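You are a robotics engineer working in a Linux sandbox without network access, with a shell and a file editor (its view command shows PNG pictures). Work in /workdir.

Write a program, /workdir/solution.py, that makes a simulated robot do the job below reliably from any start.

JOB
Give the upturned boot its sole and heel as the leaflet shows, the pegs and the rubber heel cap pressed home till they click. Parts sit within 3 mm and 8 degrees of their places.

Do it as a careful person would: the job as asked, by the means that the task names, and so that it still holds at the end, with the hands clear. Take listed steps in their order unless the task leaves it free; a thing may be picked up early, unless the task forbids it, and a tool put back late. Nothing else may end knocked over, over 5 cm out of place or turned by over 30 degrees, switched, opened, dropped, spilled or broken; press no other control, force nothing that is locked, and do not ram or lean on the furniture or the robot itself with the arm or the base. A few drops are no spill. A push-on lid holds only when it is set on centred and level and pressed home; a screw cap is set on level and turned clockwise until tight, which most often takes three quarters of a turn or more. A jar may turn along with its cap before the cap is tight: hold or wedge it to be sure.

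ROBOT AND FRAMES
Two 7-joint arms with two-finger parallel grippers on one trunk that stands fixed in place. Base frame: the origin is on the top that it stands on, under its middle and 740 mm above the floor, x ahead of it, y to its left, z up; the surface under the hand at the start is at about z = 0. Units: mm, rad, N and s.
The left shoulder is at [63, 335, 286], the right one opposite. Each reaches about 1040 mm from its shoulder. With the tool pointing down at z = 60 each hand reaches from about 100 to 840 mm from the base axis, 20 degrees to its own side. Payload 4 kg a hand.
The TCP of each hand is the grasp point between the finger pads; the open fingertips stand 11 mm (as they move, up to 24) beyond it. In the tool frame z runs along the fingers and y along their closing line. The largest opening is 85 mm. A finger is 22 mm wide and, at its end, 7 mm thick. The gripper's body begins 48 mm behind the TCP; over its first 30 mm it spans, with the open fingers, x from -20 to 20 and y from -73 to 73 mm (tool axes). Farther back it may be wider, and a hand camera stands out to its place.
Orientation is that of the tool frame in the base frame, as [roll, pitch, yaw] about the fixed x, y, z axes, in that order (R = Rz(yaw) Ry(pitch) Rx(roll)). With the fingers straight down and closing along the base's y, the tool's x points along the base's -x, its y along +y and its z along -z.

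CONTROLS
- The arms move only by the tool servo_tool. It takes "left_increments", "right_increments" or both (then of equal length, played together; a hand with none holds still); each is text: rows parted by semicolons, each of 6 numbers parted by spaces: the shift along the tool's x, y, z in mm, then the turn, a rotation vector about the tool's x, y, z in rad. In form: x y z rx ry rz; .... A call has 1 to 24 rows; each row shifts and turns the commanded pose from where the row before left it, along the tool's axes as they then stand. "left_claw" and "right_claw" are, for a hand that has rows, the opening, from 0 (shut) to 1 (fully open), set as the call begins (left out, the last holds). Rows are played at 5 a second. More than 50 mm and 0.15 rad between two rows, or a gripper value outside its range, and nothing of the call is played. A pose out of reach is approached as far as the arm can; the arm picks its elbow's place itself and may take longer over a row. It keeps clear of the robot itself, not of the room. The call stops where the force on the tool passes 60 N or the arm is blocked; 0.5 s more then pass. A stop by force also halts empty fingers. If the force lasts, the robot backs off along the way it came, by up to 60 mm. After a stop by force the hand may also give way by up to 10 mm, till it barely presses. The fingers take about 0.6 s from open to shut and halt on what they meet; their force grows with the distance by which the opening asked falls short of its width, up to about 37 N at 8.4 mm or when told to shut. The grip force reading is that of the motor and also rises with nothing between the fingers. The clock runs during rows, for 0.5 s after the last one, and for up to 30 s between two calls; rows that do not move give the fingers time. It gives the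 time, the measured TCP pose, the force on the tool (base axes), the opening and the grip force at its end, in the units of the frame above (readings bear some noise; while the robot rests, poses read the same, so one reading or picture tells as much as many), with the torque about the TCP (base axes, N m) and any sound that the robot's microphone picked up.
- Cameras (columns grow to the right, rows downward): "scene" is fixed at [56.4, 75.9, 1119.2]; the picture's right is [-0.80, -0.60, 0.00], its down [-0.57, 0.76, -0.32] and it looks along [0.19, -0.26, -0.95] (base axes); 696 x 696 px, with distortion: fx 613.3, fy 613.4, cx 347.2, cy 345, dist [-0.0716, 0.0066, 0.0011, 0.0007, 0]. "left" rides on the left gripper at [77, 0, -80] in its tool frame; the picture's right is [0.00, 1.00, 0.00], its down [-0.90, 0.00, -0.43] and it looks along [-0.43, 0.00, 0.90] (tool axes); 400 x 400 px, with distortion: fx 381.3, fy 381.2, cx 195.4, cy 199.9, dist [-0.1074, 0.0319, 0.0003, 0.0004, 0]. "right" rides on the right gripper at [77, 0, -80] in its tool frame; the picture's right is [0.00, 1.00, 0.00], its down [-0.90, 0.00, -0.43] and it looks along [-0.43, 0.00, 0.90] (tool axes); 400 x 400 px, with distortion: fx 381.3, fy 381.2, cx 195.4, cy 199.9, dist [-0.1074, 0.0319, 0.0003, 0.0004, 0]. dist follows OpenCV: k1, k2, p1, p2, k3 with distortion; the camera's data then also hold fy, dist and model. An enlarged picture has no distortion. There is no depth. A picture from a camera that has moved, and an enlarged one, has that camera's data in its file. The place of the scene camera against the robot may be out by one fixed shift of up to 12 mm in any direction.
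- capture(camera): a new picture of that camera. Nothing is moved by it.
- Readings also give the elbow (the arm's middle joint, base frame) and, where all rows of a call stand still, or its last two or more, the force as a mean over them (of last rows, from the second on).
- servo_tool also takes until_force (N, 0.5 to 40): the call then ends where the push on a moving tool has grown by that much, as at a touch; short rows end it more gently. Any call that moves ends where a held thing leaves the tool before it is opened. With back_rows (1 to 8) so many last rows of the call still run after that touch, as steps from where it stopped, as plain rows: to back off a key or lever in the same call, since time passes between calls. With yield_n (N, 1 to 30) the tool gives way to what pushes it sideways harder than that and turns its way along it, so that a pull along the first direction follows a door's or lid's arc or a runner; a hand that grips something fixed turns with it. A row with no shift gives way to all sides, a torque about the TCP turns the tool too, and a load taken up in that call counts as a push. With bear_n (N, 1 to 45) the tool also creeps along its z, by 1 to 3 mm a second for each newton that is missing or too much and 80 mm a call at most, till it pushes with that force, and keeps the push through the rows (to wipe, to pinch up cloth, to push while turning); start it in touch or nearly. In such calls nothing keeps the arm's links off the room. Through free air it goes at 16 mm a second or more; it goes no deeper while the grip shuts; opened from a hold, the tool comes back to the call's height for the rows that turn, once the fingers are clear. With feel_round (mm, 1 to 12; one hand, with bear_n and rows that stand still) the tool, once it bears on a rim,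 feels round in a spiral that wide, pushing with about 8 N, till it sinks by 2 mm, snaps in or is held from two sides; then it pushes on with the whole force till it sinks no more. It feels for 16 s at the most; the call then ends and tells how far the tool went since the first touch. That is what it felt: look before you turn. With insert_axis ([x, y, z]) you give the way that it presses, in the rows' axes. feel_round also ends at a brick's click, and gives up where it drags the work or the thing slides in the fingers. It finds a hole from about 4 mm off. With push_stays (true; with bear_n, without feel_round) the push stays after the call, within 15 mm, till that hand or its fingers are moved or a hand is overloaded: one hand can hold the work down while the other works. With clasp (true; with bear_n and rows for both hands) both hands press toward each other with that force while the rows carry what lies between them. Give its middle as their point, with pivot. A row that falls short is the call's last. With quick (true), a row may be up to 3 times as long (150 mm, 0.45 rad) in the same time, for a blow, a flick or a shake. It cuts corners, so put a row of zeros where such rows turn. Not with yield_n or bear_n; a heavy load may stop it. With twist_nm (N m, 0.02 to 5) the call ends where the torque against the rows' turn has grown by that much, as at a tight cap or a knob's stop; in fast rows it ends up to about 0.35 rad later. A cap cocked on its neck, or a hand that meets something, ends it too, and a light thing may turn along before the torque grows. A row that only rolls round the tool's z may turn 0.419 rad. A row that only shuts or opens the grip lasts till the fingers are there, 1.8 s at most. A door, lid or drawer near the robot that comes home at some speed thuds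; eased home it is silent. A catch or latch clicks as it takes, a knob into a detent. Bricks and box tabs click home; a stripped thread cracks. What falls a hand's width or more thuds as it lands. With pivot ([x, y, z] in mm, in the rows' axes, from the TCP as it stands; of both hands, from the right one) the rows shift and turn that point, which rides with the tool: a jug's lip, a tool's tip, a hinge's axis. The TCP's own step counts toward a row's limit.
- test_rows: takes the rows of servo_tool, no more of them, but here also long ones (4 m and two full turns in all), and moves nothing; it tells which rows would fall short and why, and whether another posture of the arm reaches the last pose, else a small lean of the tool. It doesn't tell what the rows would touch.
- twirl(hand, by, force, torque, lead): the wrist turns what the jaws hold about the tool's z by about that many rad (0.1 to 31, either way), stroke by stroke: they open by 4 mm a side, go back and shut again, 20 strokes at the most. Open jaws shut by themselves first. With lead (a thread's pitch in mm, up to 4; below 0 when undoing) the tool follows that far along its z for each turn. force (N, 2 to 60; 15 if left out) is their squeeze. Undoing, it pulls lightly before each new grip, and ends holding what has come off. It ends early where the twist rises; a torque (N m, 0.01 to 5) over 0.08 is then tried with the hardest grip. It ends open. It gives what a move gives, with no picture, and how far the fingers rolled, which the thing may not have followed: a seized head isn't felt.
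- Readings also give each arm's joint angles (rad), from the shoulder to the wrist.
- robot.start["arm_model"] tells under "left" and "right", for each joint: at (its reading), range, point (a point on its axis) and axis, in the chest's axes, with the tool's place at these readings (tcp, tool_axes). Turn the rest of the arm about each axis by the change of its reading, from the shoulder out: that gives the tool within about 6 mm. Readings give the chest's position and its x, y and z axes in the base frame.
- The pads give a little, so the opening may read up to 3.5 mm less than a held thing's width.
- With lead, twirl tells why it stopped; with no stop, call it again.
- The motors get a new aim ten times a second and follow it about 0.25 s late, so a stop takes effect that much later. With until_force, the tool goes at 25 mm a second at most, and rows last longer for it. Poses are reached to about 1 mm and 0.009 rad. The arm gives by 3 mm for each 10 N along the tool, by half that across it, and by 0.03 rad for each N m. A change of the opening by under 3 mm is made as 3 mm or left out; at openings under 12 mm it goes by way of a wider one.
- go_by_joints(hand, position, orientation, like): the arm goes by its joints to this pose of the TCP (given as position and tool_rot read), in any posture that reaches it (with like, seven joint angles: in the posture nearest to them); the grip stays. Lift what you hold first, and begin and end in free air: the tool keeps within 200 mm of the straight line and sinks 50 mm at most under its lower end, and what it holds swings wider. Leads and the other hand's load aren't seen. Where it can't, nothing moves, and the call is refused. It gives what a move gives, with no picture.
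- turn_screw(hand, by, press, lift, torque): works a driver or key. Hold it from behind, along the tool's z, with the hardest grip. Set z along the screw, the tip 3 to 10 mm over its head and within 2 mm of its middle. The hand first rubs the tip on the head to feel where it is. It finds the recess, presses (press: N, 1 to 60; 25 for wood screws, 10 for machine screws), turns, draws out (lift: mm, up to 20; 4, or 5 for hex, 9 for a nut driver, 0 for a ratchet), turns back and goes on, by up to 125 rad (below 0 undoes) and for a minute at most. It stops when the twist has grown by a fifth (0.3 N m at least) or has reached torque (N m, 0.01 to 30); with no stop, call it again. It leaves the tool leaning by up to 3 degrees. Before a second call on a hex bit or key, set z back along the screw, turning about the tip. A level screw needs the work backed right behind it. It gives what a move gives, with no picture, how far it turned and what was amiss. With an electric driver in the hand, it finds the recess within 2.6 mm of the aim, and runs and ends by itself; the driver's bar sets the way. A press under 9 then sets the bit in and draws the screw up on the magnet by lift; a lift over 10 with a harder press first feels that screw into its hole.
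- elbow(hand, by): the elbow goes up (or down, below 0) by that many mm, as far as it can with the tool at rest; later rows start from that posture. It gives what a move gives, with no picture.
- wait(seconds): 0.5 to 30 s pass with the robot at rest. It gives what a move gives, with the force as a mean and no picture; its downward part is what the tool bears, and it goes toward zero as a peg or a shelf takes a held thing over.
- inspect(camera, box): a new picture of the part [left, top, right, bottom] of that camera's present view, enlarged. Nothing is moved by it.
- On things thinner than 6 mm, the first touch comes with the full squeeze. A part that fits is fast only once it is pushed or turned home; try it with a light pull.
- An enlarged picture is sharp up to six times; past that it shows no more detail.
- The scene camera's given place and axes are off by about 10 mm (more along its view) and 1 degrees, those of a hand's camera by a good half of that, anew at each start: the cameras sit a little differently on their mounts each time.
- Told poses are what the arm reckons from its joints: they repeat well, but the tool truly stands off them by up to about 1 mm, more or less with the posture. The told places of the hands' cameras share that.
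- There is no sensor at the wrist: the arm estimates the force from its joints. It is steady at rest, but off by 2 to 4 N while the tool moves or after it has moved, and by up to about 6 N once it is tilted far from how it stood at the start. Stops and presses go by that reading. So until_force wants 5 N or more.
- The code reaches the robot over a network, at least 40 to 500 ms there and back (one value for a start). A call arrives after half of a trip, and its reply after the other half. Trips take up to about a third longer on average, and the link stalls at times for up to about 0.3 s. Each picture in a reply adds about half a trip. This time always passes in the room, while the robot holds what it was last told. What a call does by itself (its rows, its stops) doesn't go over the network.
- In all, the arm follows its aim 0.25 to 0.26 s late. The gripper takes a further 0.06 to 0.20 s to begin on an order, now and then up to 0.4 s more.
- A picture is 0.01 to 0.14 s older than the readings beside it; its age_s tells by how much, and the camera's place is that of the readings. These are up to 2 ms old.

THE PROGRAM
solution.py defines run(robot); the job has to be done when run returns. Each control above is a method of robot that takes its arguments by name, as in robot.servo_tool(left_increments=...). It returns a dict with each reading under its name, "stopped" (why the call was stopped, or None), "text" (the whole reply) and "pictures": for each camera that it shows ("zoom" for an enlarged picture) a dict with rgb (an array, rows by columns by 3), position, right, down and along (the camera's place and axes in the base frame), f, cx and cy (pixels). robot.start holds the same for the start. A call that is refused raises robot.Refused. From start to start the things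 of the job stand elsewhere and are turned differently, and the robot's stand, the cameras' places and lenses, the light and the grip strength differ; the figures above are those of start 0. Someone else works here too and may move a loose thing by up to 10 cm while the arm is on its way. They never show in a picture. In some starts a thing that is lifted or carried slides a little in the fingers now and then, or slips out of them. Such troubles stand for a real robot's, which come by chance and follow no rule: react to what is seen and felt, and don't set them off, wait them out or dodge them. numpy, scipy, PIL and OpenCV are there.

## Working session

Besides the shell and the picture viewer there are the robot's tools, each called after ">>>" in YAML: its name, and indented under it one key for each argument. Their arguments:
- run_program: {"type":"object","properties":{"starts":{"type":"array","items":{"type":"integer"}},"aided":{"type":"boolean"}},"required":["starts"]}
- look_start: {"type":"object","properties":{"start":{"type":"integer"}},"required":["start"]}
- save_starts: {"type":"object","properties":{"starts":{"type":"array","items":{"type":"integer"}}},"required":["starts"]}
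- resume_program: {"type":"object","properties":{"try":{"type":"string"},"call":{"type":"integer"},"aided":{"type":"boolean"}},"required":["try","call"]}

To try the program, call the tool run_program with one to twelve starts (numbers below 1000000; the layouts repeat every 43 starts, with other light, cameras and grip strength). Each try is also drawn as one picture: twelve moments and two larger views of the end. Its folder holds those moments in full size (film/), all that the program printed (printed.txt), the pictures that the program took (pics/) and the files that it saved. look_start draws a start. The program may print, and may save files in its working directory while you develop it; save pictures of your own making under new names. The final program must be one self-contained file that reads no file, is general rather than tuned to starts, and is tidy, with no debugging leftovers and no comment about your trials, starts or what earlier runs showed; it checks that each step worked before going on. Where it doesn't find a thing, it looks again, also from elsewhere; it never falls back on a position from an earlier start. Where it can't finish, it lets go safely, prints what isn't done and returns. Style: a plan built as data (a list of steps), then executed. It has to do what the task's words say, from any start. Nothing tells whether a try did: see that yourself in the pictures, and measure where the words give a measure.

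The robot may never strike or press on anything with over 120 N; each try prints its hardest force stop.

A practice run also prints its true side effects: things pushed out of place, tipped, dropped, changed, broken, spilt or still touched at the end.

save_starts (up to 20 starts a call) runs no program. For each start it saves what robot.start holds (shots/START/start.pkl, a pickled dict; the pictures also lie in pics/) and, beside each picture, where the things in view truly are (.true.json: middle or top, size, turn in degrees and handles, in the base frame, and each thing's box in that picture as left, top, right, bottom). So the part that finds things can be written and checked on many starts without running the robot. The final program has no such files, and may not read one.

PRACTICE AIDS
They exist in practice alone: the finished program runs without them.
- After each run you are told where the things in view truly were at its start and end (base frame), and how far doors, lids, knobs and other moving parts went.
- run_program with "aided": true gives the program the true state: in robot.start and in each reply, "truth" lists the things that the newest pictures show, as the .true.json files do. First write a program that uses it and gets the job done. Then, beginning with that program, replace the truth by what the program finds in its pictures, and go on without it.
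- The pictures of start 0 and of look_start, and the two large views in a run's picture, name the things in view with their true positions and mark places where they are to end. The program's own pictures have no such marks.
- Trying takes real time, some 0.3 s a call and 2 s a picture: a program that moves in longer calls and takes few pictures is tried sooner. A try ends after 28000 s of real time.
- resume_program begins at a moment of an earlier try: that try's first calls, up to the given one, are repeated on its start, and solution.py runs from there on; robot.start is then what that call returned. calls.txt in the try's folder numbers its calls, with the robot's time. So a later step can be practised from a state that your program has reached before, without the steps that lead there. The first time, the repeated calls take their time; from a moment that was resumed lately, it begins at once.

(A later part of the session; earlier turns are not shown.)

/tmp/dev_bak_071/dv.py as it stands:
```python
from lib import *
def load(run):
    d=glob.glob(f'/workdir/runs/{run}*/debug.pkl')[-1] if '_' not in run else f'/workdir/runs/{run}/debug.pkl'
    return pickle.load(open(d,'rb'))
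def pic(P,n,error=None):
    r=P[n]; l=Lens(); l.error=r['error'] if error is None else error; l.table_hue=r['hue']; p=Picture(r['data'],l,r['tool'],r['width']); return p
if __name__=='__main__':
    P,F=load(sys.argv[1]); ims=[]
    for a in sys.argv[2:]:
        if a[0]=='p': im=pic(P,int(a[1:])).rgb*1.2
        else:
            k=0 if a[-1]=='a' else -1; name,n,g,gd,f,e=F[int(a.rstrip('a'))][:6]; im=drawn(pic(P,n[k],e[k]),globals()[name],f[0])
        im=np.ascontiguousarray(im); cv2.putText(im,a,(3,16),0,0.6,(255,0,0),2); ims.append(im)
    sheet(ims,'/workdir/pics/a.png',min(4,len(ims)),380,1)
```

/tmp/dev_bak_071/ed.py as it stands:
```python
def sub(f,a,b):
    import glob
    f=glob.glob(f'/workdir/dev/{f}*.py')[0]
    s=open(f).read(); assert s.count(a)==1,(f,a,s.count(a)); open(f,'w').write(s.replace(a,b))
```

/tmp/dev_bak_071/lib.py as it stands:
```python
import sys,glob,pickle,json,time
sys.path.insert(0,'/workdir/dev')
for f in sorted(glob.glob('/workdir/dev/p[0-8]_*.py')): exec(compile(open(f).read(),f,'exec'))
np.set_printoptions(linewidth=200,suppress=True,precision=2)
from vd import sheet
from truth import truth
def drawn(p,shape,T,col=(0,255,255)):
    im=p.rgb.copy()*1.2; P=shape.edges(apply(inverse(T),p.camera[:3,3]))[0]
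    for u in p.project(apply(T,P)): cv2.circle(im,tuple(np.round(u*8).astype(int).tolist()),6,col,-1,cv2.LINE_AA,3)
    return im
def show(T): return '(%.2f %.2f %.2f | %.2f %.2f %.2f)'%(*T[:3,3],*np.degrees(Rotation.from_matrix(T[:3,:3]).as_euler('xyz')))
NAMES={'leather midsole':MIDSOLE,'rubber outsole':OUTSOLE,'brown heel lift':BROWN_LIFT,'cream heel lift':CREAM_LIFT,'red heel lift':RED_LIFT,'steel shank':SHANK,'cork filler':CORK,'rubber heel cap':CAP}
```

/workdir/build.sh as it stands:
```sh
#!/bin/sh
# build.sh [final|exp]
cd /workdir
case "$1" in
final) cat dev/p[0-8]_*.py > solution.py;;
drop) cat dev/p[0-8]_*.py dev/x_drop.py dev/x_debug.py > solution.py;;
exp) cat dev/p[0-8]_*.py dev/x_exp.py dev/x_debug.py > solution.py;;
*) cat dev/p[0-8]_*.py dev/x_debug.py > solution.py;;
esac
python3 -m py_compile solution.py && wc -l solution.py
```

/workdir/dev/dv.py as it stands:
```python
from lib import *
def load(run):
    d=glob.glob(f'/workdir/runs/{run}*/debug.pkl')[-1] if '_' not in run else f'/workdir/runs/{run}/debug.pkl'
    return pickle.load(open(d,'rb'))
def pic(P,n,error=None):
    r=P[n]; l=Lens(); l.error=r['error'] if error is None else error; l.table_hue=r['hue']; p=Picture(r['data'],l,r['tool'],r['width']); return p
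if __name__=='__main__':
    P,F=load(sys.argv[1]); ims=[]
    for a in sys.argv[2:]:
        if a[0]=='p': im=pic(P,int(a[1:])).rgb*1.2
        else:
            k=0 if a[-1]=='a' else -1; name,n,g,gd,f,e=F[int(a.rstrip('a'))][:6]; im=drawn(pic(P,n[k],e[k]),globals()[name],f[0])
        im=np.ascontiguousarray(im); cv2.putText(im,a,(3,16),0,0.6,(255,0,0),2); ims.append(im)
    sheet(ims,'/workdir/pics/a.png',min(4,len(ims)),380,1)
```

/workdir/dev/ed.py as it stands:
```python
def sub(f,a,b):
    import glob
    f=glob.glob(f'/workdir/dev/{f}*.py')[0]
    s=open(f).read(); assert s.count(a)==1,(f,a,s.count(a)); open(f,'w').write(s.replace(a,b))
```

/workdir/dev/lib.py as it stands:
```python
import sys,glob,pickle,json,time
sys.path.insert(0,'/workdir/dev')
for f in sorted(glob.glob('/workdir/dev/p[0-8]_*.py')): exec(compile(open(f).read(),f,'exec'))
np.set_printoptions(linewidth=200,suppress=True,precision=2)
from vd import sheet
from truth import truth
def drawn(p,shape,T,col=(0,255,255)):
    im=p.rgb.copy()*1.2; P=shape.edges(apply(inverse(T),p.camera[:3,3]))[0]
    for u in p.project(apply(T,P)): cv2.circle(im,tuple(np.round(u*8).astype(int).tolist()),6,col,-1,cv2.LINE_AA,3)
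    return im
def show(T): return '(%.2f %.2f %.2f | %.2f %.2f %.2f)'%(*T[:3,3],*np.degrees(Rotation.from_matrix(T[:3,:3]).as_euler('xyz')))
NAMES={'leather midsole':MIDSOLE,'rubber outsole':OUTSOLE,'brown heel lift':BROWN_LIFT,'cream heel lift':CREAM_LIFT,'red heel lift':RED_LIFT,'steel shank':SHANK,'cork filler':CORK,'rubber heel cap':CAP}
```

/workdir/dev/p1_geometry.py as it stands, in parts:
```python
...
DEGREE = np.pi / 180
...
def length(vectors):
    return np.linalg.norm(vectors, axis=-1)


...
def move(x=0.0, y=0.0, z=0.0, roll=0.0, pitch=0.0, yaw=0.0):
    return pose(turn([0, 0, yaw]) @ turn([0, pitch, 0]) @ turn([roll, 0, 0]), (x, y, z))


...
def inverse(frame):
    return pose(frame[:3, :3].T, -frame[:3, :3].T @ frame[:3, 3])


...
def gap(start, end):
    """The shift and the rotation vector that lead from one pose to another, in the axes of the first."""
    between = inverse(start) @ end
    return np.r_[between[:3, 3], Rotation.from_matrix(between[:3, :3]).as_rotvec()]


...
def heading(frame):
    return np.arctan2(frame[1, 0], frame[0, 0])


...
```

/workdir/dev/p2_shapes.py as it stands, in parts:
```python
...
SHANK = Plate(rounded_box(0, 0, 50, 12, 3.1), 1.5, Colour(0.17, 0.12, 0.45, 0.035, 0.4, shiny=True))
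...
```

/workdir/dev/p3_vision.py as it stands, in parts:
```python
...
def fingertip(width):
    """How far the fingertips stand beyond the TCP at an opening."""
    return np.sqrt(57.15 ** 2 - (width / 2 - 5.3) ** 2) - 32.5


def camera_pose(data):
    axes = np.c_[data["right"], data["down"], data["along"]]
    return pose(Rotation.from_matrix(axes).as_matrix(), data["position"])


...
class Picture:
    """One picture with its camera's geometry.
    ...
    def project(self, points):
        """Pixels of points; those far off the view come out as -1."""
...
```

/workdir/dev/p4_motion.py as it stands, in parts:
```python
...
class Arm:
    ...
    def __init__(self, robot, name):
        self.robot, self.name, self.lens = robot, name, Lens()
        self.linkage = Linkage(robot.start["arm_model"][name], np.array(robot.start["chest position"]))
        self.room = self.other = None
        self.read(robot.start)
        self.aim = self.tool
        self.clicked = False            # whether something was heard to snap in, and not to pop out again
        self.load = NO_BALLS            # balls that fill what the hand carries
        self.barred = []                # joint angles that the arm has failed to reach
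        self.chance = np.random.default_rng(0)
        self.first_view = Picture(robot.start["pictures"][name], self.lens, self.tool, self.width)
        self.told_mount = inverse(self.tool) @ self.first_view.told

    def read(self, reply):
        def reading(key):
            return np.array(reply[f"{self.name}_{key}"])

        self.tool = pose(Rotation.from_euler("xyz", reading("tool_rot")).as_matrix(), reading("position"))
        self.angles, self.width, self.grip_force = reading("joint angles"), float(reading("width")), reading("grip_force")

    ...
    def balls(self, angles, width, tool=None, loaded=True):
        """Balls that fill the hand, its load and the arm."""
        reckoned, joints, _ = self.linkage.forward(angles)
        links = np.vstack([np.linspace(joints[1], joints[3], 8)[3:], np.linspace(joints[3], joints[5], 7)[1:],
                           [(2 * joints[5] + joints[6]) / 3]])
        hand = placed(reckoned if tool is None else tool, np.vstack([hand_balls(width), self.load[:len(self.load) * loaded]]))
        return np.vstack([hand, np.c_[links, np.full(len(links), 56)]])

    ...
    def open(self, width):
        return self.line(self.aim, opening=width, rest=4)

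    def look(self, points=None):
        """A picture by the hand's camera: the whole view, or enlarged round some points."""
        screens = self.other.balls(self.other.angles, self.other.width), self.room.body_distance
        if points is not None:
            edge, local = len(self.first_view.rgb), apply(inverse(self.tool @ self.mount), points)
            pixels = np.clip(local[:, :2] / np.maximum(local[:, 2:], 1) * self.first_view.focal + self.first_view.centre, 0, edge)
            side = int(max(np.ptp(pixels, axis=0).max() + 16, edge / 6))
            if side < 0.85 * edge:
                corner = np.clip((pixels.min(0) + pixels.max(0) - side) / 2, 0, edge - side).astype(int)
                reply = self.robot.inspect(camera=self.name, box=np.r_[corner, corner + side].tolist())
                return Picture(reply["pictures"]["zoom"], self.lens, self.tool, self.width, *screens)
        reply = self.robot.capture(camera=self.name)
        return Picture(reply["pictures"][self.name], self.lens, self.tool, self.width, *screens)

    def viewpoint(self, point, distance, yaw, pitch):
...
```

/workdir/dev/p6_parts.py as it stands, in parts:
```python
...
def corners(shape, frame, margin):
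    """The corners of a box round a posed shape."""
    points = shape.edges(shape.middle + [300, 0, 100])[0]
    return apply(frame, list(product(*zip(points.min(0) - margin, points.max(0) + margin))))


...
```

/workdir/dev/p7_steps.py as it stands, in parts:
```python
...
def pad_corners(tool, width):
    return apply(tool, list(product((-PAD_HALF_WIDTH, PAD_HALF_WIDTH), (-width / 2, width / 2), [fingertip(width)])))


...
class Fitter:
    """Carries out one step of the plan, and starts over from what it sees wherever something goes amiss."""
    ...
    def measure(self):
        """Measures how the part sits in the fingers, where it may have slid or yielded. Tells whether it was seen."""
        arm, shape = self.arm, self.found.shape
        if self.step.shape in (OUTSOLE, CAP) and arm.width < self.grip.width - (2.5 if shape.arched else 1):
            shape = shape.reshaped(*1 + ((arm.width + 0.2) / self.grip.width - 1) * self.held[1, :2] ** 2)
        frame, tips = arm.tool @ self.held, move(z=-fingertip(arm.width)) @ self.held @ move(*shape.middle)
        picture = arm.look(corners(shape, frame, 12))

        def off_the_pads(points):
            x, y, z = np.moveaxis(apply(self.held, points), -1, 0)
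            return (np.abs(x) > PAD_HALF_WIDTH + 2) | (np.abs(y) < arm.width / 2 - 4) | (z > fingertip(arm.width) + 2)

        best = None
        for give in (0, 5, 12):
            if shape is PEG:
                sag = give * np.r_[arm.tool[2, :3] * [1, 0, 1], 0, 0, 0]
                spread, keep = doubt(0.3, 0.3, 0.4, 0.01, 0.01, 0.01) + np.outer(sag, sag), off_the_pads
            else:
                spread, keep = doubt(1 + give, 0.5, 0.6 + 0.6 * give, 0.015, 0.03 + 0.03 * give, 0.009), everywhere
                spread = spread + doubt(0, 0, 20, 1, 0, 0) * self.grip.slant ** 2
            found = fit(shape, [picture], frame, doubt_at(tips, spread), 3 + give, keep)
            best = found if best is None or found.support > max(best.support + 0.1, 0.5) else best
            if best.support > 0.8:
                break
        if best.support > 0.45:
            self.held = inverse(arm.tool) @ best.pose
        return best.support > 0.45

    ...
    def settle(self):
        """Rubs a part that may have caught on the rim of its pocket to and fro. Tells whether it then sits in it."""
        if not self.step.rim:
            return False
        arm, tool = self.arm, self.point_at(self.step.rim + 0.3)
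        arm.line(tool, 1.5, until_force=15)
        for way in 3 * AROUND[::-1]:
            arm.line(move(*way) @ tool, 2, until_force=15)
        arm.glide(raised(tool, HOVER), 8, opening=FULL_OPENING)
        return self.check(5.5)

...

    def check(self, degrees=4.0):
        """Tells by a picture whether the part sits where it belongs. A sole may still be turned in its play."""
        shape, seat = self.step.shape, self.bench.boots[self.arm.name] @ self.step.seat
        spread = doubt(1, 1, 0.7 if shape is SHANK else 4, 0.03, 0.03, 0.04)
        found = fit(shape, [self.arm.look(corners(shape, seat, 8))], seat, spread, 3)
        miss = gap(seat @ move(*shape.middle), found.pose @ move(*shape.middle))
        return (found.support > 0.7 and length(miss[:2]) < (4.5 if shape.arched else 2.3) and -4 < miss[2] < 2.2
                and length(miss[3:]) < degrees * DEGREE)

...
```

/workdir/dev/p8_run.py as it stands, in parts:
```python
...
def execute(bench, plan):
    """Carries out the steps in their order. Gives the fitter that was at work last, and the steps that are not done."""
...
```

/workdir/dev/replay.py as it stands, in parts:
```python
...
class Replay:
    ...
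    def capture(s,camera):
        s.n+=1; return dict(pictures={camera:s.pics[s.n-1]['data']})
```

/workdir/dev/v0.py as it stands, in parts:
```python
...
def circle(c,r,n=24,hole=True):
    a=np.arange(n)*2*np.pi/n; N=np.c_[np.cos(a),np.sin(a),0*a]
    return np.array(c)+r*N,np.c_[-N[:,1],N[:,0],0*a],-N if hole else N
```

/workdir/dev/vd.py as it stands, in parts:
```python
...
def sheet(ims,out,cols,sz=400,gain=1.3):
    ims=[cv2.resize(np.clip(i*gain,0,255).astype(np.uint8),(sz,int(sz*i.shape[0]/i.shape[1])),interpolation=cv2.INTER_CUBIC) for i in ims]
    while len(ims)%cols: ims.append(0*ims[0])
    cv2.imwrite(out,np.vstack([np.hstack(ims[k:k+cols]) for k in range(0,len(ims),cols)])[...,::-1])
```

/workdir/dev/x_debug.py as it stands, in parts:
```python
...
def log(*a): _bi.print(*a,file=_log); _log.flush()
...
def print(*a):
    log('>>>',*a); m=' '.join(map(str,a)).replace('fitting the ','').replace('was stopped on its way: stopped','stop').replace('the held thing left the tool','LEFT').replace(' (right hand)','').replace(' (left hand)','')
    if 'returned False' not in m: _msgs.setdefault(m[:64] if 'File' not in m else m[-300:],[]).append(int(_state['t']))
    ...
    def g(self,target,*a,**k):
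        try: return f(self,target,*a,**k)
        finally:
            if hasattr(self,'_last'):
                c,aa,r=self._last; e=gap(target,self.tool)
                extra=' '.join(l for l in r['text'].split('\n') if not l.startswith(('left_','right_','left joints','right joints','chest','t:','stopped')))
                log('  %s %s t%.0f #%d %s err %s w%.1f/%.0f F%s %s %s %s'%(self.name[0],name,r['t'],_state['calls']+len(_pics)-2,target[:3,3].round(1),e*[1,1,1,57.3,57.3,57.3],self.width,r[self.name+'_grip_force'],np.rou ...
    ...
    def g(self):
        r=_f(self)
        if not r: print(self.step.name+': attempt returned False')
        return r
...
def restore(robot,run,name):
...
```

```bash
cd /workdir/dev && cat > /tmp/ft.py <<'EOF'
from dv import *
run=sys.argv[1]; P,F=load(run); ims=[]
for n in map(int,sys.argv[2:]):
    p=pic(P,n); im=np.ascontiguousarray(np.uint8(np.clip(255*(p.rgb/255)**0.6,0,255))); im=cv2.resize(im,None,fx=2,fy=2)
    pts=pad_corners(p.tool,p.width); px=p.project(pts)
    for q in px: cv2.circle(im,(int(2*q[0]+.5),int(2*q[1]+.5)),2,(255,0,0),-1)
    print(n,p.width,P[n]['data'].get('age_s'),gap(p.tool,p.told).round(3),p.centre,p.focal)
    ims.append(im)
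sheet(ims,'/workdir/pics/a.png',len(ims),700,1)
EOF
PYTHONPATH=.:$PYTHONPATH python3 /tmp/ft.py 075_start135 43 44
```

```text
43 12.0 0.115 [ 77.14  -0.77 -79.7   -0.35  -0.35   1.54] [188.4  94.8] [614.3 614.3]
44 12.0 0.09 [ 76.5    0.46 -79.56  -0.35  -0.35   1.54] [194.2  92. ] [616.7 616.7]
```

View /workdir/pics/a.png

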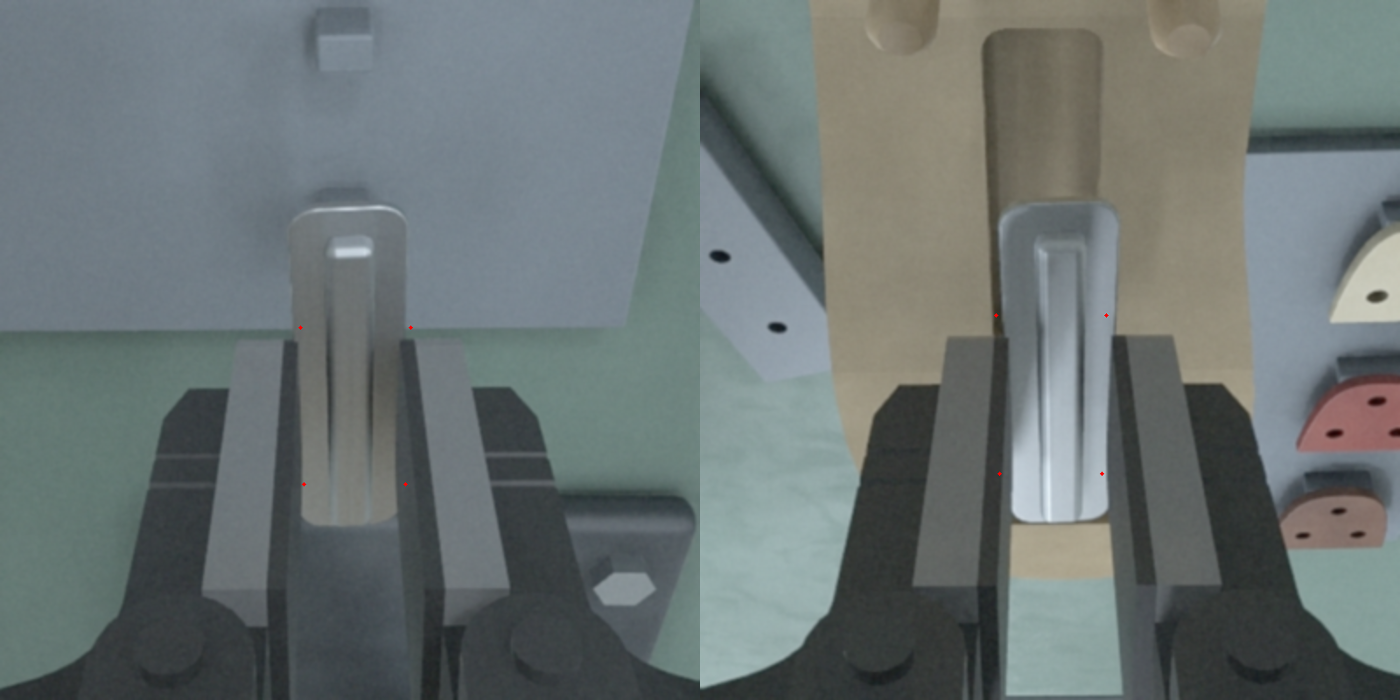

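```bash
cd /workdir/dev && cat > /tmp/noise.py <<'EOF'
from dv import *
import re
rows=[]
for run in ['075_start%d'%s for s in (129,131,133,134,137,138,139,140)]:
    P,F=load(run); L=open(f'/workdir/runs/{run}/log.txt').read().split('\n'); last={}; seen=set(); R={'l':[],'r':[]}; cur=None
    for l in L:
        m=re.match(r'\s+([lr]) (reach|line) t.*? err \[(.*?)\] w.*?F\[(.*?)\](.*)',l)
        if m: cur=(m[1],np.array([float(v) for v in m[3].split()]),m[2],'stopped' in m[5])
        m=re.match(r'\s+fit\d+ \S+ p\[(.*?)\]',l)
        if m and cur and not cur[3]:
            n=int(m[1].split(',')[-1])
            if n in seen or n<2: continue
            seen.add(n); told=camera_pose(P[n]['data'])
            if np.abs(cur[1]).max()<2: R[cur[0]].append(np.r_[cur[1],(inverse(P[n]['tool'])@told)[:3,3],gap(P[n]['tool'],told)[3:]*57.3, n])
    for k,v in R.items():
        v=np.array(v); v=v[np.abs(v[:,6:9]-np.median(v[:,6:9],0)).max(1)<3]
        print(run,k,len(v),'mount',v[:,6:9].mean(0).round(2),'std',v[:,6:12].std(0).round(2),'first',(inverse(P[k=='r']['tool'])@camera_pose(P[k=='r']['data']))[:3,3].round(2))
        v[:,6:12]-=v[:,6:12].mean(0); rows.append(v)
V=np.vstack(rows)
print('err std',V[:,:6].std(0).round(2),'mount std',V[:,6:12].std(0).round(2))
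for i in range(3): print(i,'cov',np.cov(V[:,i],V[:,6+i]).round(3).ravel())
EOF
PYTHONPATH=.:$PYTHONPATH python3 /tmp/noise.py; sed -n 140,291p p3_vision.py
```

```text
075_start129 l 32 mount [ 76.86   0.18 -79.76] std [0.39 0.55 0.3  0.08 0.07 0.03] first [ 77.5   -0.16 -80.  ]
075_start129 r 64 mount [ 76.81  -0.   -79.79] std [0.23 0.26 0.18 0.06 0.06 0.05] first [ 77.    -0.06 -80.  ]
075_start131 l 14 mount [ 77.13   0.28 -79.6 ] std [0.34 0.39 0.31 0.06 0.05 0.04] first [ 77.24  -0.19 -79.95]
075_start131 r 78 mount [ 76.81   0.04 -79.82] std [0.19 0.24 0.22 0.06 0.05 0.04] first [ 77.04  -0.17 -79.95]
075_start133 l 29 mount [ 76.67   0.12 -79.78] std [0.3  0.3  0.26 0.1  0.09 0.06] first [ 77.26   0.04 -79.65]
075_start133 r 58 mount [ 76.83  -0.09 -79.85] std [0.31 0.21 0.24 0.12 0.09 0.04] first [ 76.8    0.45 -79.8 ]
075_start134 l 40 mount [ 76.93  -0.35 -79.76] std [0.32 0.32 0.2  0.05 0.05 0.04] first [ 76.6    0.48 -79.7 ]
075_start134 r 47 mount [ 77.07   0.06 -79.71] std [0.28 0.23 0.19 0.05 0.05 0.04] first [ 76.64  -0.11 -80.05]
075_start137 l 19 mount [ 77.28  -0.01 -79.76] std [0.43 0.39 0.25 0.06 0.04 0.05] first [ 76.5  -0.4 -79.7]
075_start137 r 66 mount [ 78.24   0.23 -79.16] std [0.29 0.3  0.28 0.07 0.06 0.04] first [ 78.24  -0.06 -79.16]
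075_start138 l 30 mount [ 76.8    0.05 -79.76] std [0.25 0.35 0.2  0.06 0.05 0.04] first [ 77.44  -0.29 -79.55]
075_start138 r 64 mount [ 76.87  -0.08 -79.86] std [0.21 0.21 0.28 0.06 0.06 0.05] first [ 76.94   0.2  -79.95]
075_start139 l 32 mount [ 76.98   0.29 -79.78] std [0.52 0.29 0.2  0.05 0.05 0.05] first [ 77.2   -0.56 -80.  ]
075_start139 r 55 mount [ 76.68  -0.05 -79.82] std [0.19 0.26 0.22 0.07 0.06 0.03] first [ 77.1    0.06 -79.9 ]
075_start140 l 32 mount [ 77.05   0.02 -79.8 ] std [0.31 0.38 0.25 0.05 0.04 0.05] first [ 76.3    0.61 -79.7 ]
075_start140 r 58 mount [ 77.05   0.19 -79.84] std [0.24 0.24 0.2  0.06 0.05 0.03] first [ 77.02  -0.02 -79.78]
err std [0.3  0.28 0.34 0.13 0.14 0.14] mount std [0.29 0.29 0.23 0.07 0.06 0.04]
0 cov [ 0.09 -0.03 -0.03  0.08]
1 cov [ 0.08 -0.02 -0.02  0.09]
2 cov [ 0.12 -0.04 -0.04  0.06]
        Gives the edge points and their directions across the view, how far out the edge was found, how far out the
        foot of its wall would show, how distinct it is, and the size of a pixel.
        """
        eye = apply(inverse(frame), self.camera[:3, 3])
        points, tangents, outward, walls = shape.edges(eye)
        across = unit(np.cross(tangents, points - eye))
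        across *= np.sign(np.sum(across * outward, axis=1))[:, None]
        foot = np.maximum(-walls * across[:, 2], 0)
        pixel = length(shape.middle - eye) / self.focal[0]
        step = max(pixel / 2, reach / 16)
        offsets = np.arange(-reach - 7 * step, reach + foot.max() + 7 * step, step)
        lines = points[:, None] + offsets[:, None] * across[:, None]
        strips = lines[:, :, None] + np.linspace(-1, 1, 5)[:, None] * max(pixel, 0.6) * tangents[:, None, None]
        colours, inside = self.sample(self.rgb, apply(frame, strips))
        profile = colours.mean(2)

        def in_view(spots):
            places = apply(frame, spots)
            return keep(spots) & ~self.behind_fingers(places) & ~self.behind_bodies(places[:, None])[:, 0]

        own, shown = self.sample(self.rgb, apply(frame, shape.inner)[:, None])
        shown = shown[:, 0] & in_view(shape.inner)
        seen = inside.all((1, 2)) & in_view(points) & in_view(points + (0.4 + pixel) * across) & (shown.sum() > 3)
        if not seen.any():
            return np.empty((0, 10))
        change = np.log(profile + 10) - np.log(np.median(own[shown, 0], axis=0) + 10)
        light = change.mean(-1, keepdims=True)
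        change = (change - light) / 0.11 + light / shape.shading
        rise = length(gaussian_filter1d(change, 2.0, axis=1, order=1, mode="nearest"))
        rise = rise / np.hypot(1, rise / 0.25) / (1 + np.sum(np.roll(change, 5, axis=1) ** 2, axis=-1))
        astray = offsets - np.clip(offsets, 0, foot[:, None])
        peak = (rise * np.exp(-(astray / (reach + step)) ** 2))[:, 5:-7].argmax(1) + 5
        rows = np.arange(len(points))
        distinct = np.clip(rise[rows, peak] / 0.04, 0, 1)
        slope = length(gaussian_filter1d(profile, 2.0, axis=1, order=1, mode="nearest"))
        for _ in range(4):
            peak = peak - 1 + slope[rows[:, None], peak[:, None] + [-1, 0, 1]].argmax(1)
        before, top, after = slope[rows[:, None], peak[:, None] + [-1, 0, 1]].T
        found = offsets[peak] + step * np.clip((after - before) / np.maximum(4 * top - 2 * (before + after), 1e-6), -1, 1)
        return np.c_[points, across, found, foot, distinct, np.full(len(points), pixel)][seen]


def everywhere(points):
    return np.ones(points.shape[:-1], bool)


def doubt(x, y, z, roll, pitch, yaw):
    return np.diag(np.square([x, y, z, roll, pitch, yaw]))


def doubt_at(frame, spread):
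    """A covariance of shift and turn as it shows in another frame of the same rigid body."""
    rotation, position = frame[:3, :3].T, frame[:3, 3]
    change = np.block([[rotation, rotation @ np.cross(position, np.eye(3))], [np.zeros((3, 3)), rotation]])
    return change @ spread @ change.T


def fit(shape, pictures, guess, guess_doubt, reach=4.0, keep=everywhere):
    """The pose near a guess that lays a shape's edges on those in some pictures. keep picks the points that can show.

    The last picture counts as exact. The others may be shifted against it by what an arm errs, and the shape may show
    a little fatter or thinner than it is. The support is that of the picture which agrees least.
    """
    about, frame, earlier = move(*shape.middle), guess, pictures[:-1]
    slack = [0.12] + [0.4 if picture.lens is pictures[-1].lens else 1.5 for picture in earlier for _ in range(3)]
    prior = block_diag(np.linalg.inv(guess_doubt), np.diag(1 / np.square(slack)))
    step = np.zeros(len(prior))
    for round_ in range(9):
        span = max(reach * 0.68 ** round_, max(slack) + 0.4)
        traces = [picture.trace(shape, frame, span, keep) for picture in pictures]
        if min(map(len, traces)) < 6:
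            return Fit(guess, guess_doubt, 0.0, np.inf)
        edges, source = np.vstack(traces), np.repeat(np.arange(len(traces)), [len(trace) for trace in traces])
        points, across, (found, foot, distinct, pixel) = edges[:, :3], edges[:, 3:6], edges[:, 6:].T
        slopes = np.column_stack([across, np.cross(points - shape.middle, across), np.ones(len(edges))]
                                 + [across * (source == index)[:, None] for index in range(len(earlier))])
        noise = 0.08 + 0.25 * pixel
        trust = np.minimum(1, 30 / np.bincount(source)[source]) * distinct / noise ** 2
        drift = np.r_[gap(guess @ about, frame @ about), np.zeros(len(slack))]
        step[:6] = 0
        for scale in span * np.array([0.8, 0.5, 0.3, 0.3]):
            miss = found - slopes @ step
            miss -= np.clip(miss, 0, foot) if round_ < 2 else foot * (miss > foot / 2)
            weights = trust / (1 + (miss / np.maximum(scale, 1.5 * noise)) ** 2) ** 2
            firmness = slopes.T @ (weights[:, None] * slopes) + prior
            step += np.linalg.solve(firmness, slopes.T @ (weights * miss) - prior @ (drift + step))
        frame = frame @ about @ nudge(step[:6]) @ inverse(about)
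    agrees = (np.abs(miss) < 3 * noise) & (distinct > 0.5)
    return Fit(frame, np.linalg.inv(firmness)[:6, :6], np.min(np.bincount(source, agrees) / np.bincount(source)),
               np.minimum(np.abs(miss), 0.4)[source == len(earlier)].mean())


def relief(picture, frame, half_length, half_width):
    """How uneven the brightness is across a strip round the origin of a frame."""
    across = np.linspace(-1, 1, 60)
    strip = [[(x, y * half_width, 0) for x in np.linspace(-half_length, half_length, 30)] for y in across]
    profile = picture.sample(picture.shades, apply(frame, strip))[0][..., 2].mean(1)
    return np.std(profile - np.polyval(np.polyfit(across, profile, 2), across))


def open_hole(picture, frame):
    """Whether a picture shows an empty peg hole at the origin of a frame."""
    circle = np.array([(np.cos(angle), np.sin(angle), 0) for angle in np.arange(12) * np.pi / 6])
    inside, around = np.median(picture.sample(picture.shades, apply(frame, [1.2 * circle, 7 * circle]))[0][..., 2], axis=1)
    return inside < around - 0.8


def spot(shape, picture, height, near=None, radius=0.0, count=3):
    """The best places for a level shape whose top is at a height, by colour: anywhere in the picture, or near a point."""
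    cell = max(0.8, shape.size / 100)
    margin = shape.size / 2 + 12
    likeness = picture.likeness(shape.colour)
    if near is None:
        extent = picture.ground(cv2.blur(likeness, (3, 3)) > 0.4, height)[:, :2]
        if len(extent) < 8:
            return []
        low, high = np.maximum(extent.min(0), -700) - margin, np.minimum(extent.max(0), 850) + margin
    else:
        low, high = near[:2] - radius - margin, near[:2] + radius + margin
    if np.any(high - low < 2 * margin):
        return []
    x, y = np.meshgrid(np.arange(low[0], high[0] + cell, cell), np.arange(low[1], high[1] + cell, cell))
    plane = np.stack([x, y, np.full_like(x, height)], axis=-1)
    view, inside = picture.sample(likeness, plane)
    view *= inside & ~picture.behind_bodies(plane)
    half = int(margin / cell)
    best, best_yaw = -1.0, 0.0
    for yaw in np.arange(0, 360, 6) * DEGREE:
        score = cv2.matchTemplate(view, stencil(shape, yaw, cell, half), cv2.TM_CCORR)
        best, best_yaw = np.maximum(score, best), np.where(score > best, yaw, best_yaw)
    hints = []
    for _ in range(count):
        _, score, _, (column, row) = cv2.minMaxLoc(best)
        place = move(*plane[row + half, column + half], yaw=best_yaw[row, column]) @ move(*-shape.middle)
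        hints.append(Hint(score, place))
        cv2.circle(best, (column, row), int(0.5 * shape.size / cell), -1, -1)
    return [hint for hint in hints if hint.score > 0.15]


def stencil(shape, yaw, cell, half):
    """Weights that add up the likeness inside a turned shape and take off that around it and in its holes."""
    def filled(loops):
        mask = np.zeros((2 * half + 1, 2 * half + 1), np.uint8)
        for loop in loops:
            corners = (loop - shape.middle[:2]) @ turn(yaw * UP)[:2, :2].T / cell + half
            cv2.fillPoly(mask, [np.int32(np.round(corners * 16))], 1, shift=4)
        return mask > 0

    body, holes = filled([shape.outline]), filled(shape.holes)
    outside = cv2.distanceTransform(np.uint8(~body), cv2.DIST_L2, 3) * cell
    ring, body = (outside > 2) & (outside < 9), body & ~holes
    return np.float32(body / body.sum() - 1.6 * ring / ring.sum() - 0.12 * holes / max(holes.sum(), 1))
```

```bash
cd /workdir/dev && cat > /tmp/noise2.py <<'EOF'
from dv import *
np.set_printoptions(precision=2,suppress=True,linewidth=200)
D=[]
for run in ['075_start%d'%s for s in (129,131,133,134,135,137,138,139,140)]:
    P,F=load(run); prev=None
    for n,p in enumerate(P[2:],2):
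        told=camera_pose(p['data']); T=p['tool']; g=(inverse(T)@told)[:3,3]-[77,0,-80]
        if run.endswith('135') and 30<n<64: print(n,T[:3,3].round(1),round(np.degrees(heading(T))),g.round(2),(T[:3,:3]@g).round(2),p['data'].get('age_s'))
        if prev is not None and np.allclose(prev[2],p['error']):
            D.append((length(T[:3,3]-prev[0][:3,3]),length(gap(T,prev[0])[3:]),*(g-prev[1])))
        prev=(T,g,p['error'])
D=np.array(D)
for lo,hi,rl,rh in ((-1,0.01,-1,9),(0.01,30,-1,.1),(30,60,-1,.1),(60,150,-1,9),(150,1e4,-1,.5),(150,1e4,.5,9)):
    m=(D[:,0]>lo)&(D[:,0]<=hi)&(D[:,1]>rl)&(D[:,1]<rh); print(lo,hi,rl,rh,m.sum(),np.sqrt((D[m,2:]**2).mean(0)))
EOF
PYTHONPATH=.:$PYTHONPATH python3 /tmp/noise2.py
```

```text
31 [ 235.9 -124.8  182.6] 60 [-0.21  0.44  0.05] [ 0.28 -0.4  -0.05] 0.114
32 [ 214.3 -157.7   87.1] -73 [-0.14 -1.15  0.22] [ 1.06  0.47 -0.2 ] 0.101
33 [ 215.  -155.9   87.9] -73 [-0.33 -0.61  0.65] [ 0.49  0.49 -0.64] 0.1
34 [329.7  54.  200.7] -30 [ 0.31 -0.26  0.54] [ 0.4   0.06 -0.54] 0.105
35 [ 209.6 -135.2  186.3] -60 [ 0.08 -0.45  0.57] [ 0.52 -0.01 -0.51] 0.107
36 [ 209.6 -135.2  186.3] -60 [ 0.08 -0.45  0.57] [ 0.52 -0.01 -0.51] 0.104
37 [ 227.1 -192.3   87.4] -73 [-0.16 -0.49  0.27] [ 0.43  0.29 -0.27] 0.108
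38 [ 226.5 -193.7   88. ] -73 [ 0.08 -0.94  0.57] [ 0.93  0.19 -0.57] 0.104
39 [316.1  76.  201.3] -75 [-0.56 -0.82  0.54] [ 0.65  0.76 -0.54] 0.114
40 [ 328.1 -189.3  139.1] 60 [0.1  0.25 0.25] [ 0.31  0.03 -0.2 ] 0.11
41 [ 328.1 -189.3  139.1] 60 [-0.01  0.3   0.31] [ 0.31 -0.07 -0.3 ] 0.111
42 [ 339.9 -173.    85.4] -88 [-0.15 -0.57 -0.15] [0.57 0.14 0.18] 0.109
43 [ 339.  -165.7   86.3] -88 [ 0.14 -0.77  0.3 ] [ 0.77 -0.06 -0.32] 0.115
44 [318.9  12.8 194.7] 90 [-0.5   0.46  0.44] [ 0.47 -0.62 -0.24] 0.09
45 [316.9  14.9 219. ] 89 [0.04 0.28 0.77] [ 0.28 -0.22 -0.74] 0.084
46 [ 330.1 -273.6  136.9] 59 [-0.06  0.45  0.1 ] [ 0.38 -0.25 -0.12] 0.095
47 [ 330.1 -273.6  136.9] 59 [-0.06  0.45  0.1 ] [ 0.38 -0.25 -0.12] 0.106
48 [ 341.6 -250.7   85.3] 2 [0.33 0.3  0.3 ] [ 0.34 -0.29 -0.3 ] 0.096
49 [ 341.5 -250.7   85.4] 2 [0.33 0.5  0.6 ] [ 0.34 -0.49 -0.6 ] 0.1
50 [321.5 -42.3 196.1] 0 [ 0.37  0.33 -0.26] [ 0.37 -0.34  0.26] 0.086
51 [322.1 -42.3 221. ] 0 [0.26 0.14 0.54] [ 0.26 -0.14 -0.54] 0.111
52 [299.6 -57.5 268.6] 30 [-0.02 -0.03  0.42] [ 0.1   0.09 -0.4 ] 0.113
53 [299.6 -57.5 268.6] 30 [-0.02 -0.03  0.42] [ 0.1   0.09 -0.4 ] 0.1
54 [263.5 385.1 202.5] 15 [0.78 0.08 0.37] [ 0.77  0.12 -0.37] 0.09
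55 [263.5 385.1 202.5] 15 [0.78 0.08 0.37] [ 0.77  0.12 -0.37] 0.104
56 [286.8 376.6  84.4] 1 [ 0.57 -0.33  0.2 ] [ 0.51  0.31 -0.34] 0.089
57 [267.2 372.3 210.1] 1 [ 0.51 -0.12  0.3 ] [ 0.51  0.13 -0.3 ] 0.096
58 [267.2 372.3 210.1] 1 [ 0.51 -0.12  0.4 ] [ 0.51  0.13 -0.4 ] 0.114
59 [295.8 365.6  77.6] -7 [ 0.71 -0.4   0.42] [ 0.72  0.32 -0.47] 0.113
60 [321.8 366.5  74.1] -7 [ 0.7  -0.37  0.45] [ 0.71  0.29 -0.5 ] 0.083
61 [319.9  70.4 204. ] 91 [0.44 0.63 0.16] [ 0.59  0.39 -0.34] 0.094
62 [318.7  71.1 176.4] 91 [ 0.5   0.59 -0.05] [ 0.59  0.49 -0.14] 0.096
63 [317.5  70.8 215.2] 91 [0.24 1.25 0.2 ] [ 1.2   0.18 -0.43] 0.111
-1 0.01 -1 9 124 [0.07 0.04 0.05]
0.01 30 -1 0.1 214 [0.27 0.28 0.39]
30 60 -1 0.1 6 [0.32 0.55 0.39]
60 150 -1 9 90 [0.35 0.38 0.3 ]
150 10000.0 -1 0.5 99 [0.36 0.34 0.4 ]
150 10000.0 0.5 9 123 [0.4  0.46 0.35]
```

```bash
cd /workdir/dev && cat > /tmp/noise3.py <<'EOF'
from dv import *
import re
np.set_printoptions(precision=2,suppress=True,linewidth=200)
D=[];B=[]
for run in ['075_start%d'%s for s in (129,131,133,134,137,138,139,140)]:
    P,F=load(run); L=open(f'/workdir/runs/{run}/log.txt').read().split('\n'); seen=set(); cur=None; prev=None; moves=[]; base={'l':[],'r':[]}
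    for l in L:
        m=re.match(r'\s+([lr]) (reach|line) t.*?#\d+ \[(.*?)\] err \[(.*?)\] w.*?F\[(.*?)\](.*)',l)
        if m: cur=(m[1],np.array([float(v) for v in m[4].split()]),m[2],'stopped' in m[6]); moves.append(m[2])
        m=re.match(r'\s+fit\d+ (\S+) p\[(.*?)\]',l)
        if m and cur and not cur[3]:
            n=int(m[2].split(',')[-1])
            if n in seen or n<2: continue
            seen.add(n); told=camera_pose(P[n]['data']); T=P[n]['tool']; g=T[:3,:3]@((inverse(T)@told)[:3,3]-[77,0,-80]); e=T[:3,:3]@cur[1][:3]
            if np.abs(e).max()<1.5 and np.abs(g).max()<4:
                base[cur[0]].append(np.r_[g,e])
                if prev is not None and length(T[:3,3]-prev[0][:3,3])<50 and moves and 'reach' not in moves: D.append(np.r_[g+e-prev[1]-prev[2], g-prev[1], e-prev[2], g+e-prev[1], g+e-prev[1]-prev[2]/2, T[2,3]>150])
                prev=(T,g,e)
            else: prev=None
            moves=[]
    for k,v in base.items(): print(run,k,np.mean(v,0),np.std(v,0), np.std(np.array(v)[:,:3]+np.array(v)[:,3:],0))
D=np.array(D)
for hi in (0,1):
    d=D[D[:,-1]==hi]; r=np.sqrt((d**2).mean(0)); print(len(d),'cam-aim change',r[:3],'gap change',r[3:6],'err change',r[6:9],'current method',r[9:12],'blend',r[12:15])
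EOF
PYTHONPATH=.:$PYTHONPATH python3 /tmp/noise3.py; cd ..; python3 /tmp/ck.py 'cork filler' CORK
```

```text
075_start129 l [-0.62 -0.22 -0.27  0.12 -0.03  0.04] [0.23 0.16 0.26 0.25 0.29 0.35] [0.25 0.34 0.28]
075_start129 r [-0.26  0.05 -0.22  0.05 -0.05  0.  ] [0.2  0.23 0.16 0.31 0.28 0.3 ] [0.33 0.24 0.28]
075_start131 l [-0.3  -0.54 -0.33 -0.04  0.06  0.19] [0.22 0.17 0.23 0.2  0.24 0.24] [0.2  0.17 0.26]
075_start131 r [-0.24 -0.13 -0.18 -0.06 -0.03  0.02] [0.17 0.16 0.22 0.31 0.25 0.33] [0.34 0.26 0.29]
075_start133 l [-0.48  0.18 -0.22  0.   -0.01 -0.01] [0.19 0.16 0.22 0.24 0.25 0.4 ] [0.25 0.21 0.33]
075_start133 r [-0.2   0.1  -0.17 -0.03  0.05 -0.02] [0.27 0.23 0.24 0.29 0.28 0.35] [0.25 0.22 0.28]
075_start134 l [ 0.47  0.24 -0.24 -0.03  0.07  0.  ] [0.16 0.18 0.18 0.27 0.28 0.29] [0.29 0.3  0.28]
075_start134 r [ 0.25 -0.09 -0.28 -0.07  0.04  0.01] [0.18 0.21 0.17 0.28 0.29 0.31] [0.24 0.27 0.3 ]
075_start137 l [ 0.29 -0.53 -0.19 -0.09 -0.04 -0.03] [0.18 0.2  0.25 0.25 0.31 0.3 ] [0.31 0.27 0.3 ]
075_start137 r [ 0.73 -0.08 -0.69 -0.09  0.08  0.03] [0.78 0.87 0.4  0.3  0.25 0.32] [0.75 0.88 0.39]
075_start138 l [-0.39 -0.02 -0.23 -0.02 -0.12 -0.01] [0.16 0.25 0.19 0.23 0.39 0.28] [0.26 0.3  0.25]
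075_start138 r [-0.17  0.05 -0.16  0.01 -0.01 -0.05] [0.2  0.2  0.28 0.29 0.28 0.31] [0.28 0.3  0.31]
075_start139 l [-0.41 -0.43 -0.27 -0.12  0.07 -0.05] [0.21 0.18 0.18 0.2  0.31 0.36] [0.21 0.28 0.41]
075_start139 r [-0.3  -0.07 -0.22  0.01  0.01  0.14] [0.22 0.24 0.2  0.27 0.27 0.36] [0.29 0.29 0.31]
075_start140 l [ 0.42  0.06 -0.21 -0.07 -0.03 -0.04] [0.15 0.19 0.24 0.32 0.4  0.36] [0.26 0.33 0.4 ]
075_start140 r [ 0.23 -0.13 -0.16  0.04  0.02 -0.02] [0.19 0.22 0.19 0.28 0.33 0.35] [0.26 0.31 0.29]
93 cam-aim change [0.46 0.38 0.47] gap change [0.26 0.23 0.33] err change [0.42 0.38 0.52] current method [0.41 0.36 0.38] blend [0.42 0.35 0.4 ]
68 cam-aim change [0.46 0.39 0.54] gap change [0.31 0.32 0.45] err change [0.46 0.45 0.69] current method [0.43 0.39 0.48] blend [0.41 0.35 0.49]
yaw 0 1 mean [-0.27 -0.37 -0.43  0.15 -3.15  0.07] std [0. 0. 0. 0. 0. 0.] err [ 0.29  0.57 -0.16] [0. 0. 0.]
yaw 90 39 mean [-0.14  0.24 -0.33  1.16  0.05 -0.06] std [0.32 0.32 0.58 2.13 0.14 0.35] err [ 0.04 -0.01 -0.07] [0.27 0.24 0.38]
yaw 180 3 mean [-0.52 -0.14 -0.66  0.04  0.18 -0.18] std [0.13 0.2  0.37 0.07 0.24 0.2 ] err [ 0.    0.   -0.29] [0.07 0.15 0.18]
041_start20/ r 90 [-0.06  0.57  1.65  6.53  0.04 -0.1 ] [ 0.14 -0.1  -1.49]
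041_start24/ l 0 [-0.27 -0.37 -0.43  0.15 -3.15  0.07] [ 0.29  0.57 -0.16]
041_start36/ r 90 [-0.32 -0.28 -0.37  3.91  0.16 -0.47] [ 0.25 -0.28 -0.43]
041_start5/l r 90 [ 0.19 -0.11 -0.32  3.77 -0.04  0.21] [ 0.01 -0.29  0.18]
059_start12/ r 90 [-0.01 -0.4  -0.36  3.59  0.23  0.2 ] [ 0.57  0.06 -0.08]
059_start19/ r 90 [-0.8  -0.19 -0.36  4.79 -0.46  0.77] [ 0.58 -0.11 -0.36]
059_start29/ r 90 [-0.46 -0.17 -0.51  3.85  0.1  -0.11] [ 0.05  0.17 -0.08]
060_start32/ r 90 [-0.29 -0.45 -0.36  4.37 -0.07 -0.25] [-0.19  0.49 -0.1 ]
075_start130 r 90 [-0.67  0.39  1.58  6.28  0.04  0.34] [ 0.47 -0.63 -0.44]
075_start135 r 90 [-0.27  0.46  1.02  6.58  0.14 -0.02] [ 0.24 -0.34 -0.04]
```

```bash
cd /workdir/dev && cat > /tmp/e1.py <<'EOF'
from ed import *
sub('p7','''    def check(self, degrees=4.0):''','''    def check(self, leniency=1.0):''')
sub('p7','''                and length(miss[3:]) < degrees * DEGREE)''','''                and length(miss[3:]) < leniency * (2.4 if shape is SHANK else 4) * DEGREE)''')
sub('p7','return self.check(5.5)','return self.check(1.35)')
sub('p7','''        frame, tips = arm.tool @ self.held, move(z=-fingertip(arm.width)) @ self.held @ move(*shape.middle)
        picture = arm.look(corners(shape, frame, 12))
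''','''        sighted, tips = inverse(arm.told_mount) @ self.held, move(z=-fingertip(arm.width)) @ self.held @ move(*shape.middle)
        picture = arm.look(corners(shape, arm.tool @ self.held, 12))
        frame = picture.told @ sighted
''')
sub('p7','''        if best.support > 0.45:
            self.held = inverse(arm.tool) @ best.pose
        return''','''        self.held = inverse(arm.tool) @ (best.pose if best.support > 0.45 else frame)
        return''')
sub('p4','''        screens = self.other.balls(self.other.angles, self.other.width), self.room.body_distance
        if points''','''        data = None
        if points''')
sub('p4','''                reply = self.robot.inspect(camera=self.name, box=np.r_[corner, corner + side].tolist())
                return Picture(reply["pictures"]["zoom"], self.lens, self.tool, self.width, *screens)
        reply = self.robot.capture(camera=self.name)
        return Picture(reply["pictures"][self.name], self.lens, self.tool, self.width, *screens)
''','''                data = self.robot.inspect(camera=self.name, box=np.r_[corner, corner + side].tolist())["pictures"]["zoom"]
        data = data or self.robot.capture(camera=self.name)["pictures"][self.name]
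        self.told_mount = inverse(self.tool) @ camera_pose(data)
        screens = self.other.balls(self.other.angles, self.other.width), self.room.body_distance
        return Picture(data, self.lens, self.tool, self.width, *screens)
''')
sub('p4','''        self.told_mount = inverse(self.tool) @ self.first_view.told
''','''        self.told_mount = inverse(self.tool) @ self.first_view.told        # it differs a little from picture to picture
''')
EOF
PYTHONPATH=.:$PYTHONPATH python3 /tmp/e1.py; cd ..; cat > dev/x_exp.py <<'EOF'
def experiment(robot):
    b,plan=restore(robot,'075_start135','steel shank')
    for a in b.arms.values(): a.aim=a.tool
    f=Fitter(b,plan[0]); f.arm=b.active=b.right
    print('check',f.check())
    print('settled',f.settle())
    execute(b,plan[1:3])
EOF
./build.sh exp
```

```text
2022 solution.py
```

>>> resume_program:
  try: "075_start135"
  call: 134

```text
start 135: the program ran to its end; ended at 705 s after 212 calls; force stops 0; side effects: none; picture: runs/077_start135/film.png
truly, at the start (base frame, mm): leather midsole middle [217.0, 366.0, 16.0], turned -177.0 degrees; rubber outsole middle [148.0, 162.0, 6.0], turned -38.0 degrees; brown heel lift middle [443.0, -330.0, 19.0], turned -88.0 degrees; cream heel lift middle [438.0, -161.0, 19.0], turned -88.0 degrees; red heel lift middle [441.0, -246.0, 19.0], turned -88.0 degrees; steel shank middle [339.0, -165.0, 19.0], turned -88.0 degrees; cork filler middle [341.0, -250.0, 19.0], turned -88.0 degrees; beech peg middle [202.0, -117.0, 21.0], turned -73.0 degrees; beech peg middle [214.0, -155.0, 21.0], turned -73.0 degrees; beech peg middle [226.0, -194.0, 21.0], turned -73.0 degrees; rubber heel cap middle [343.0, -334.0, 21.0], turned -88.0 degrees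; leaflet middle [636.0, 45.0, 133.0], turned -94.0 degrees; heel board middle [386.0, -248.0, 9.0], turned -88.0 degrees
truly, at the end (base frame, mm): leather midsole middle [318.0, -4.0, 153.0], turned -90.0 degrees; rubber outsole middle [148.0, 162.0, 6.0], turned -38.0 degrees; brown heel lift middle [443.0, -330.0, 19.0], turned -88.0 degrees; cream heel lift middle [438.0, -161.0, 19.0], turned -88.0 degrees; red heel lift middle [441.0, -246.0, 19.0], turned -88.0 degrees; beech peg middle [305.0, 54.0, 152.0], turned -90.0 degrees; beech peg middle [329.0, 54.0, 152.0], turned -30.0 degrees; beech peg middle [317.0, 76.0, 152.0], turned -75.0 degrees; rubber heel cap middle [343.0, -334.0, 21.0], turned -88.0 degrees; peg block middle [215.0, -155.0, 8.0], turned -73.0 degrees; heel board middle [386.0, -248.0, 9.0], turned -88.0 degrees; leaflet middle [636.0, 45.0, 133.0], turned -94.0 degrees; sole board middle [286.0, 307.0, 14.0], turned -82.0 degrees
check False @324 | steel shank: settle False @343 | settled False @343 | leather midsole: the fingers did not close on it @406x3 | leather midsole: the fingers met something on their way down @423 | leather midsole: drag_out @453 | leather midsole: no hand could take it where it lay @470
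```

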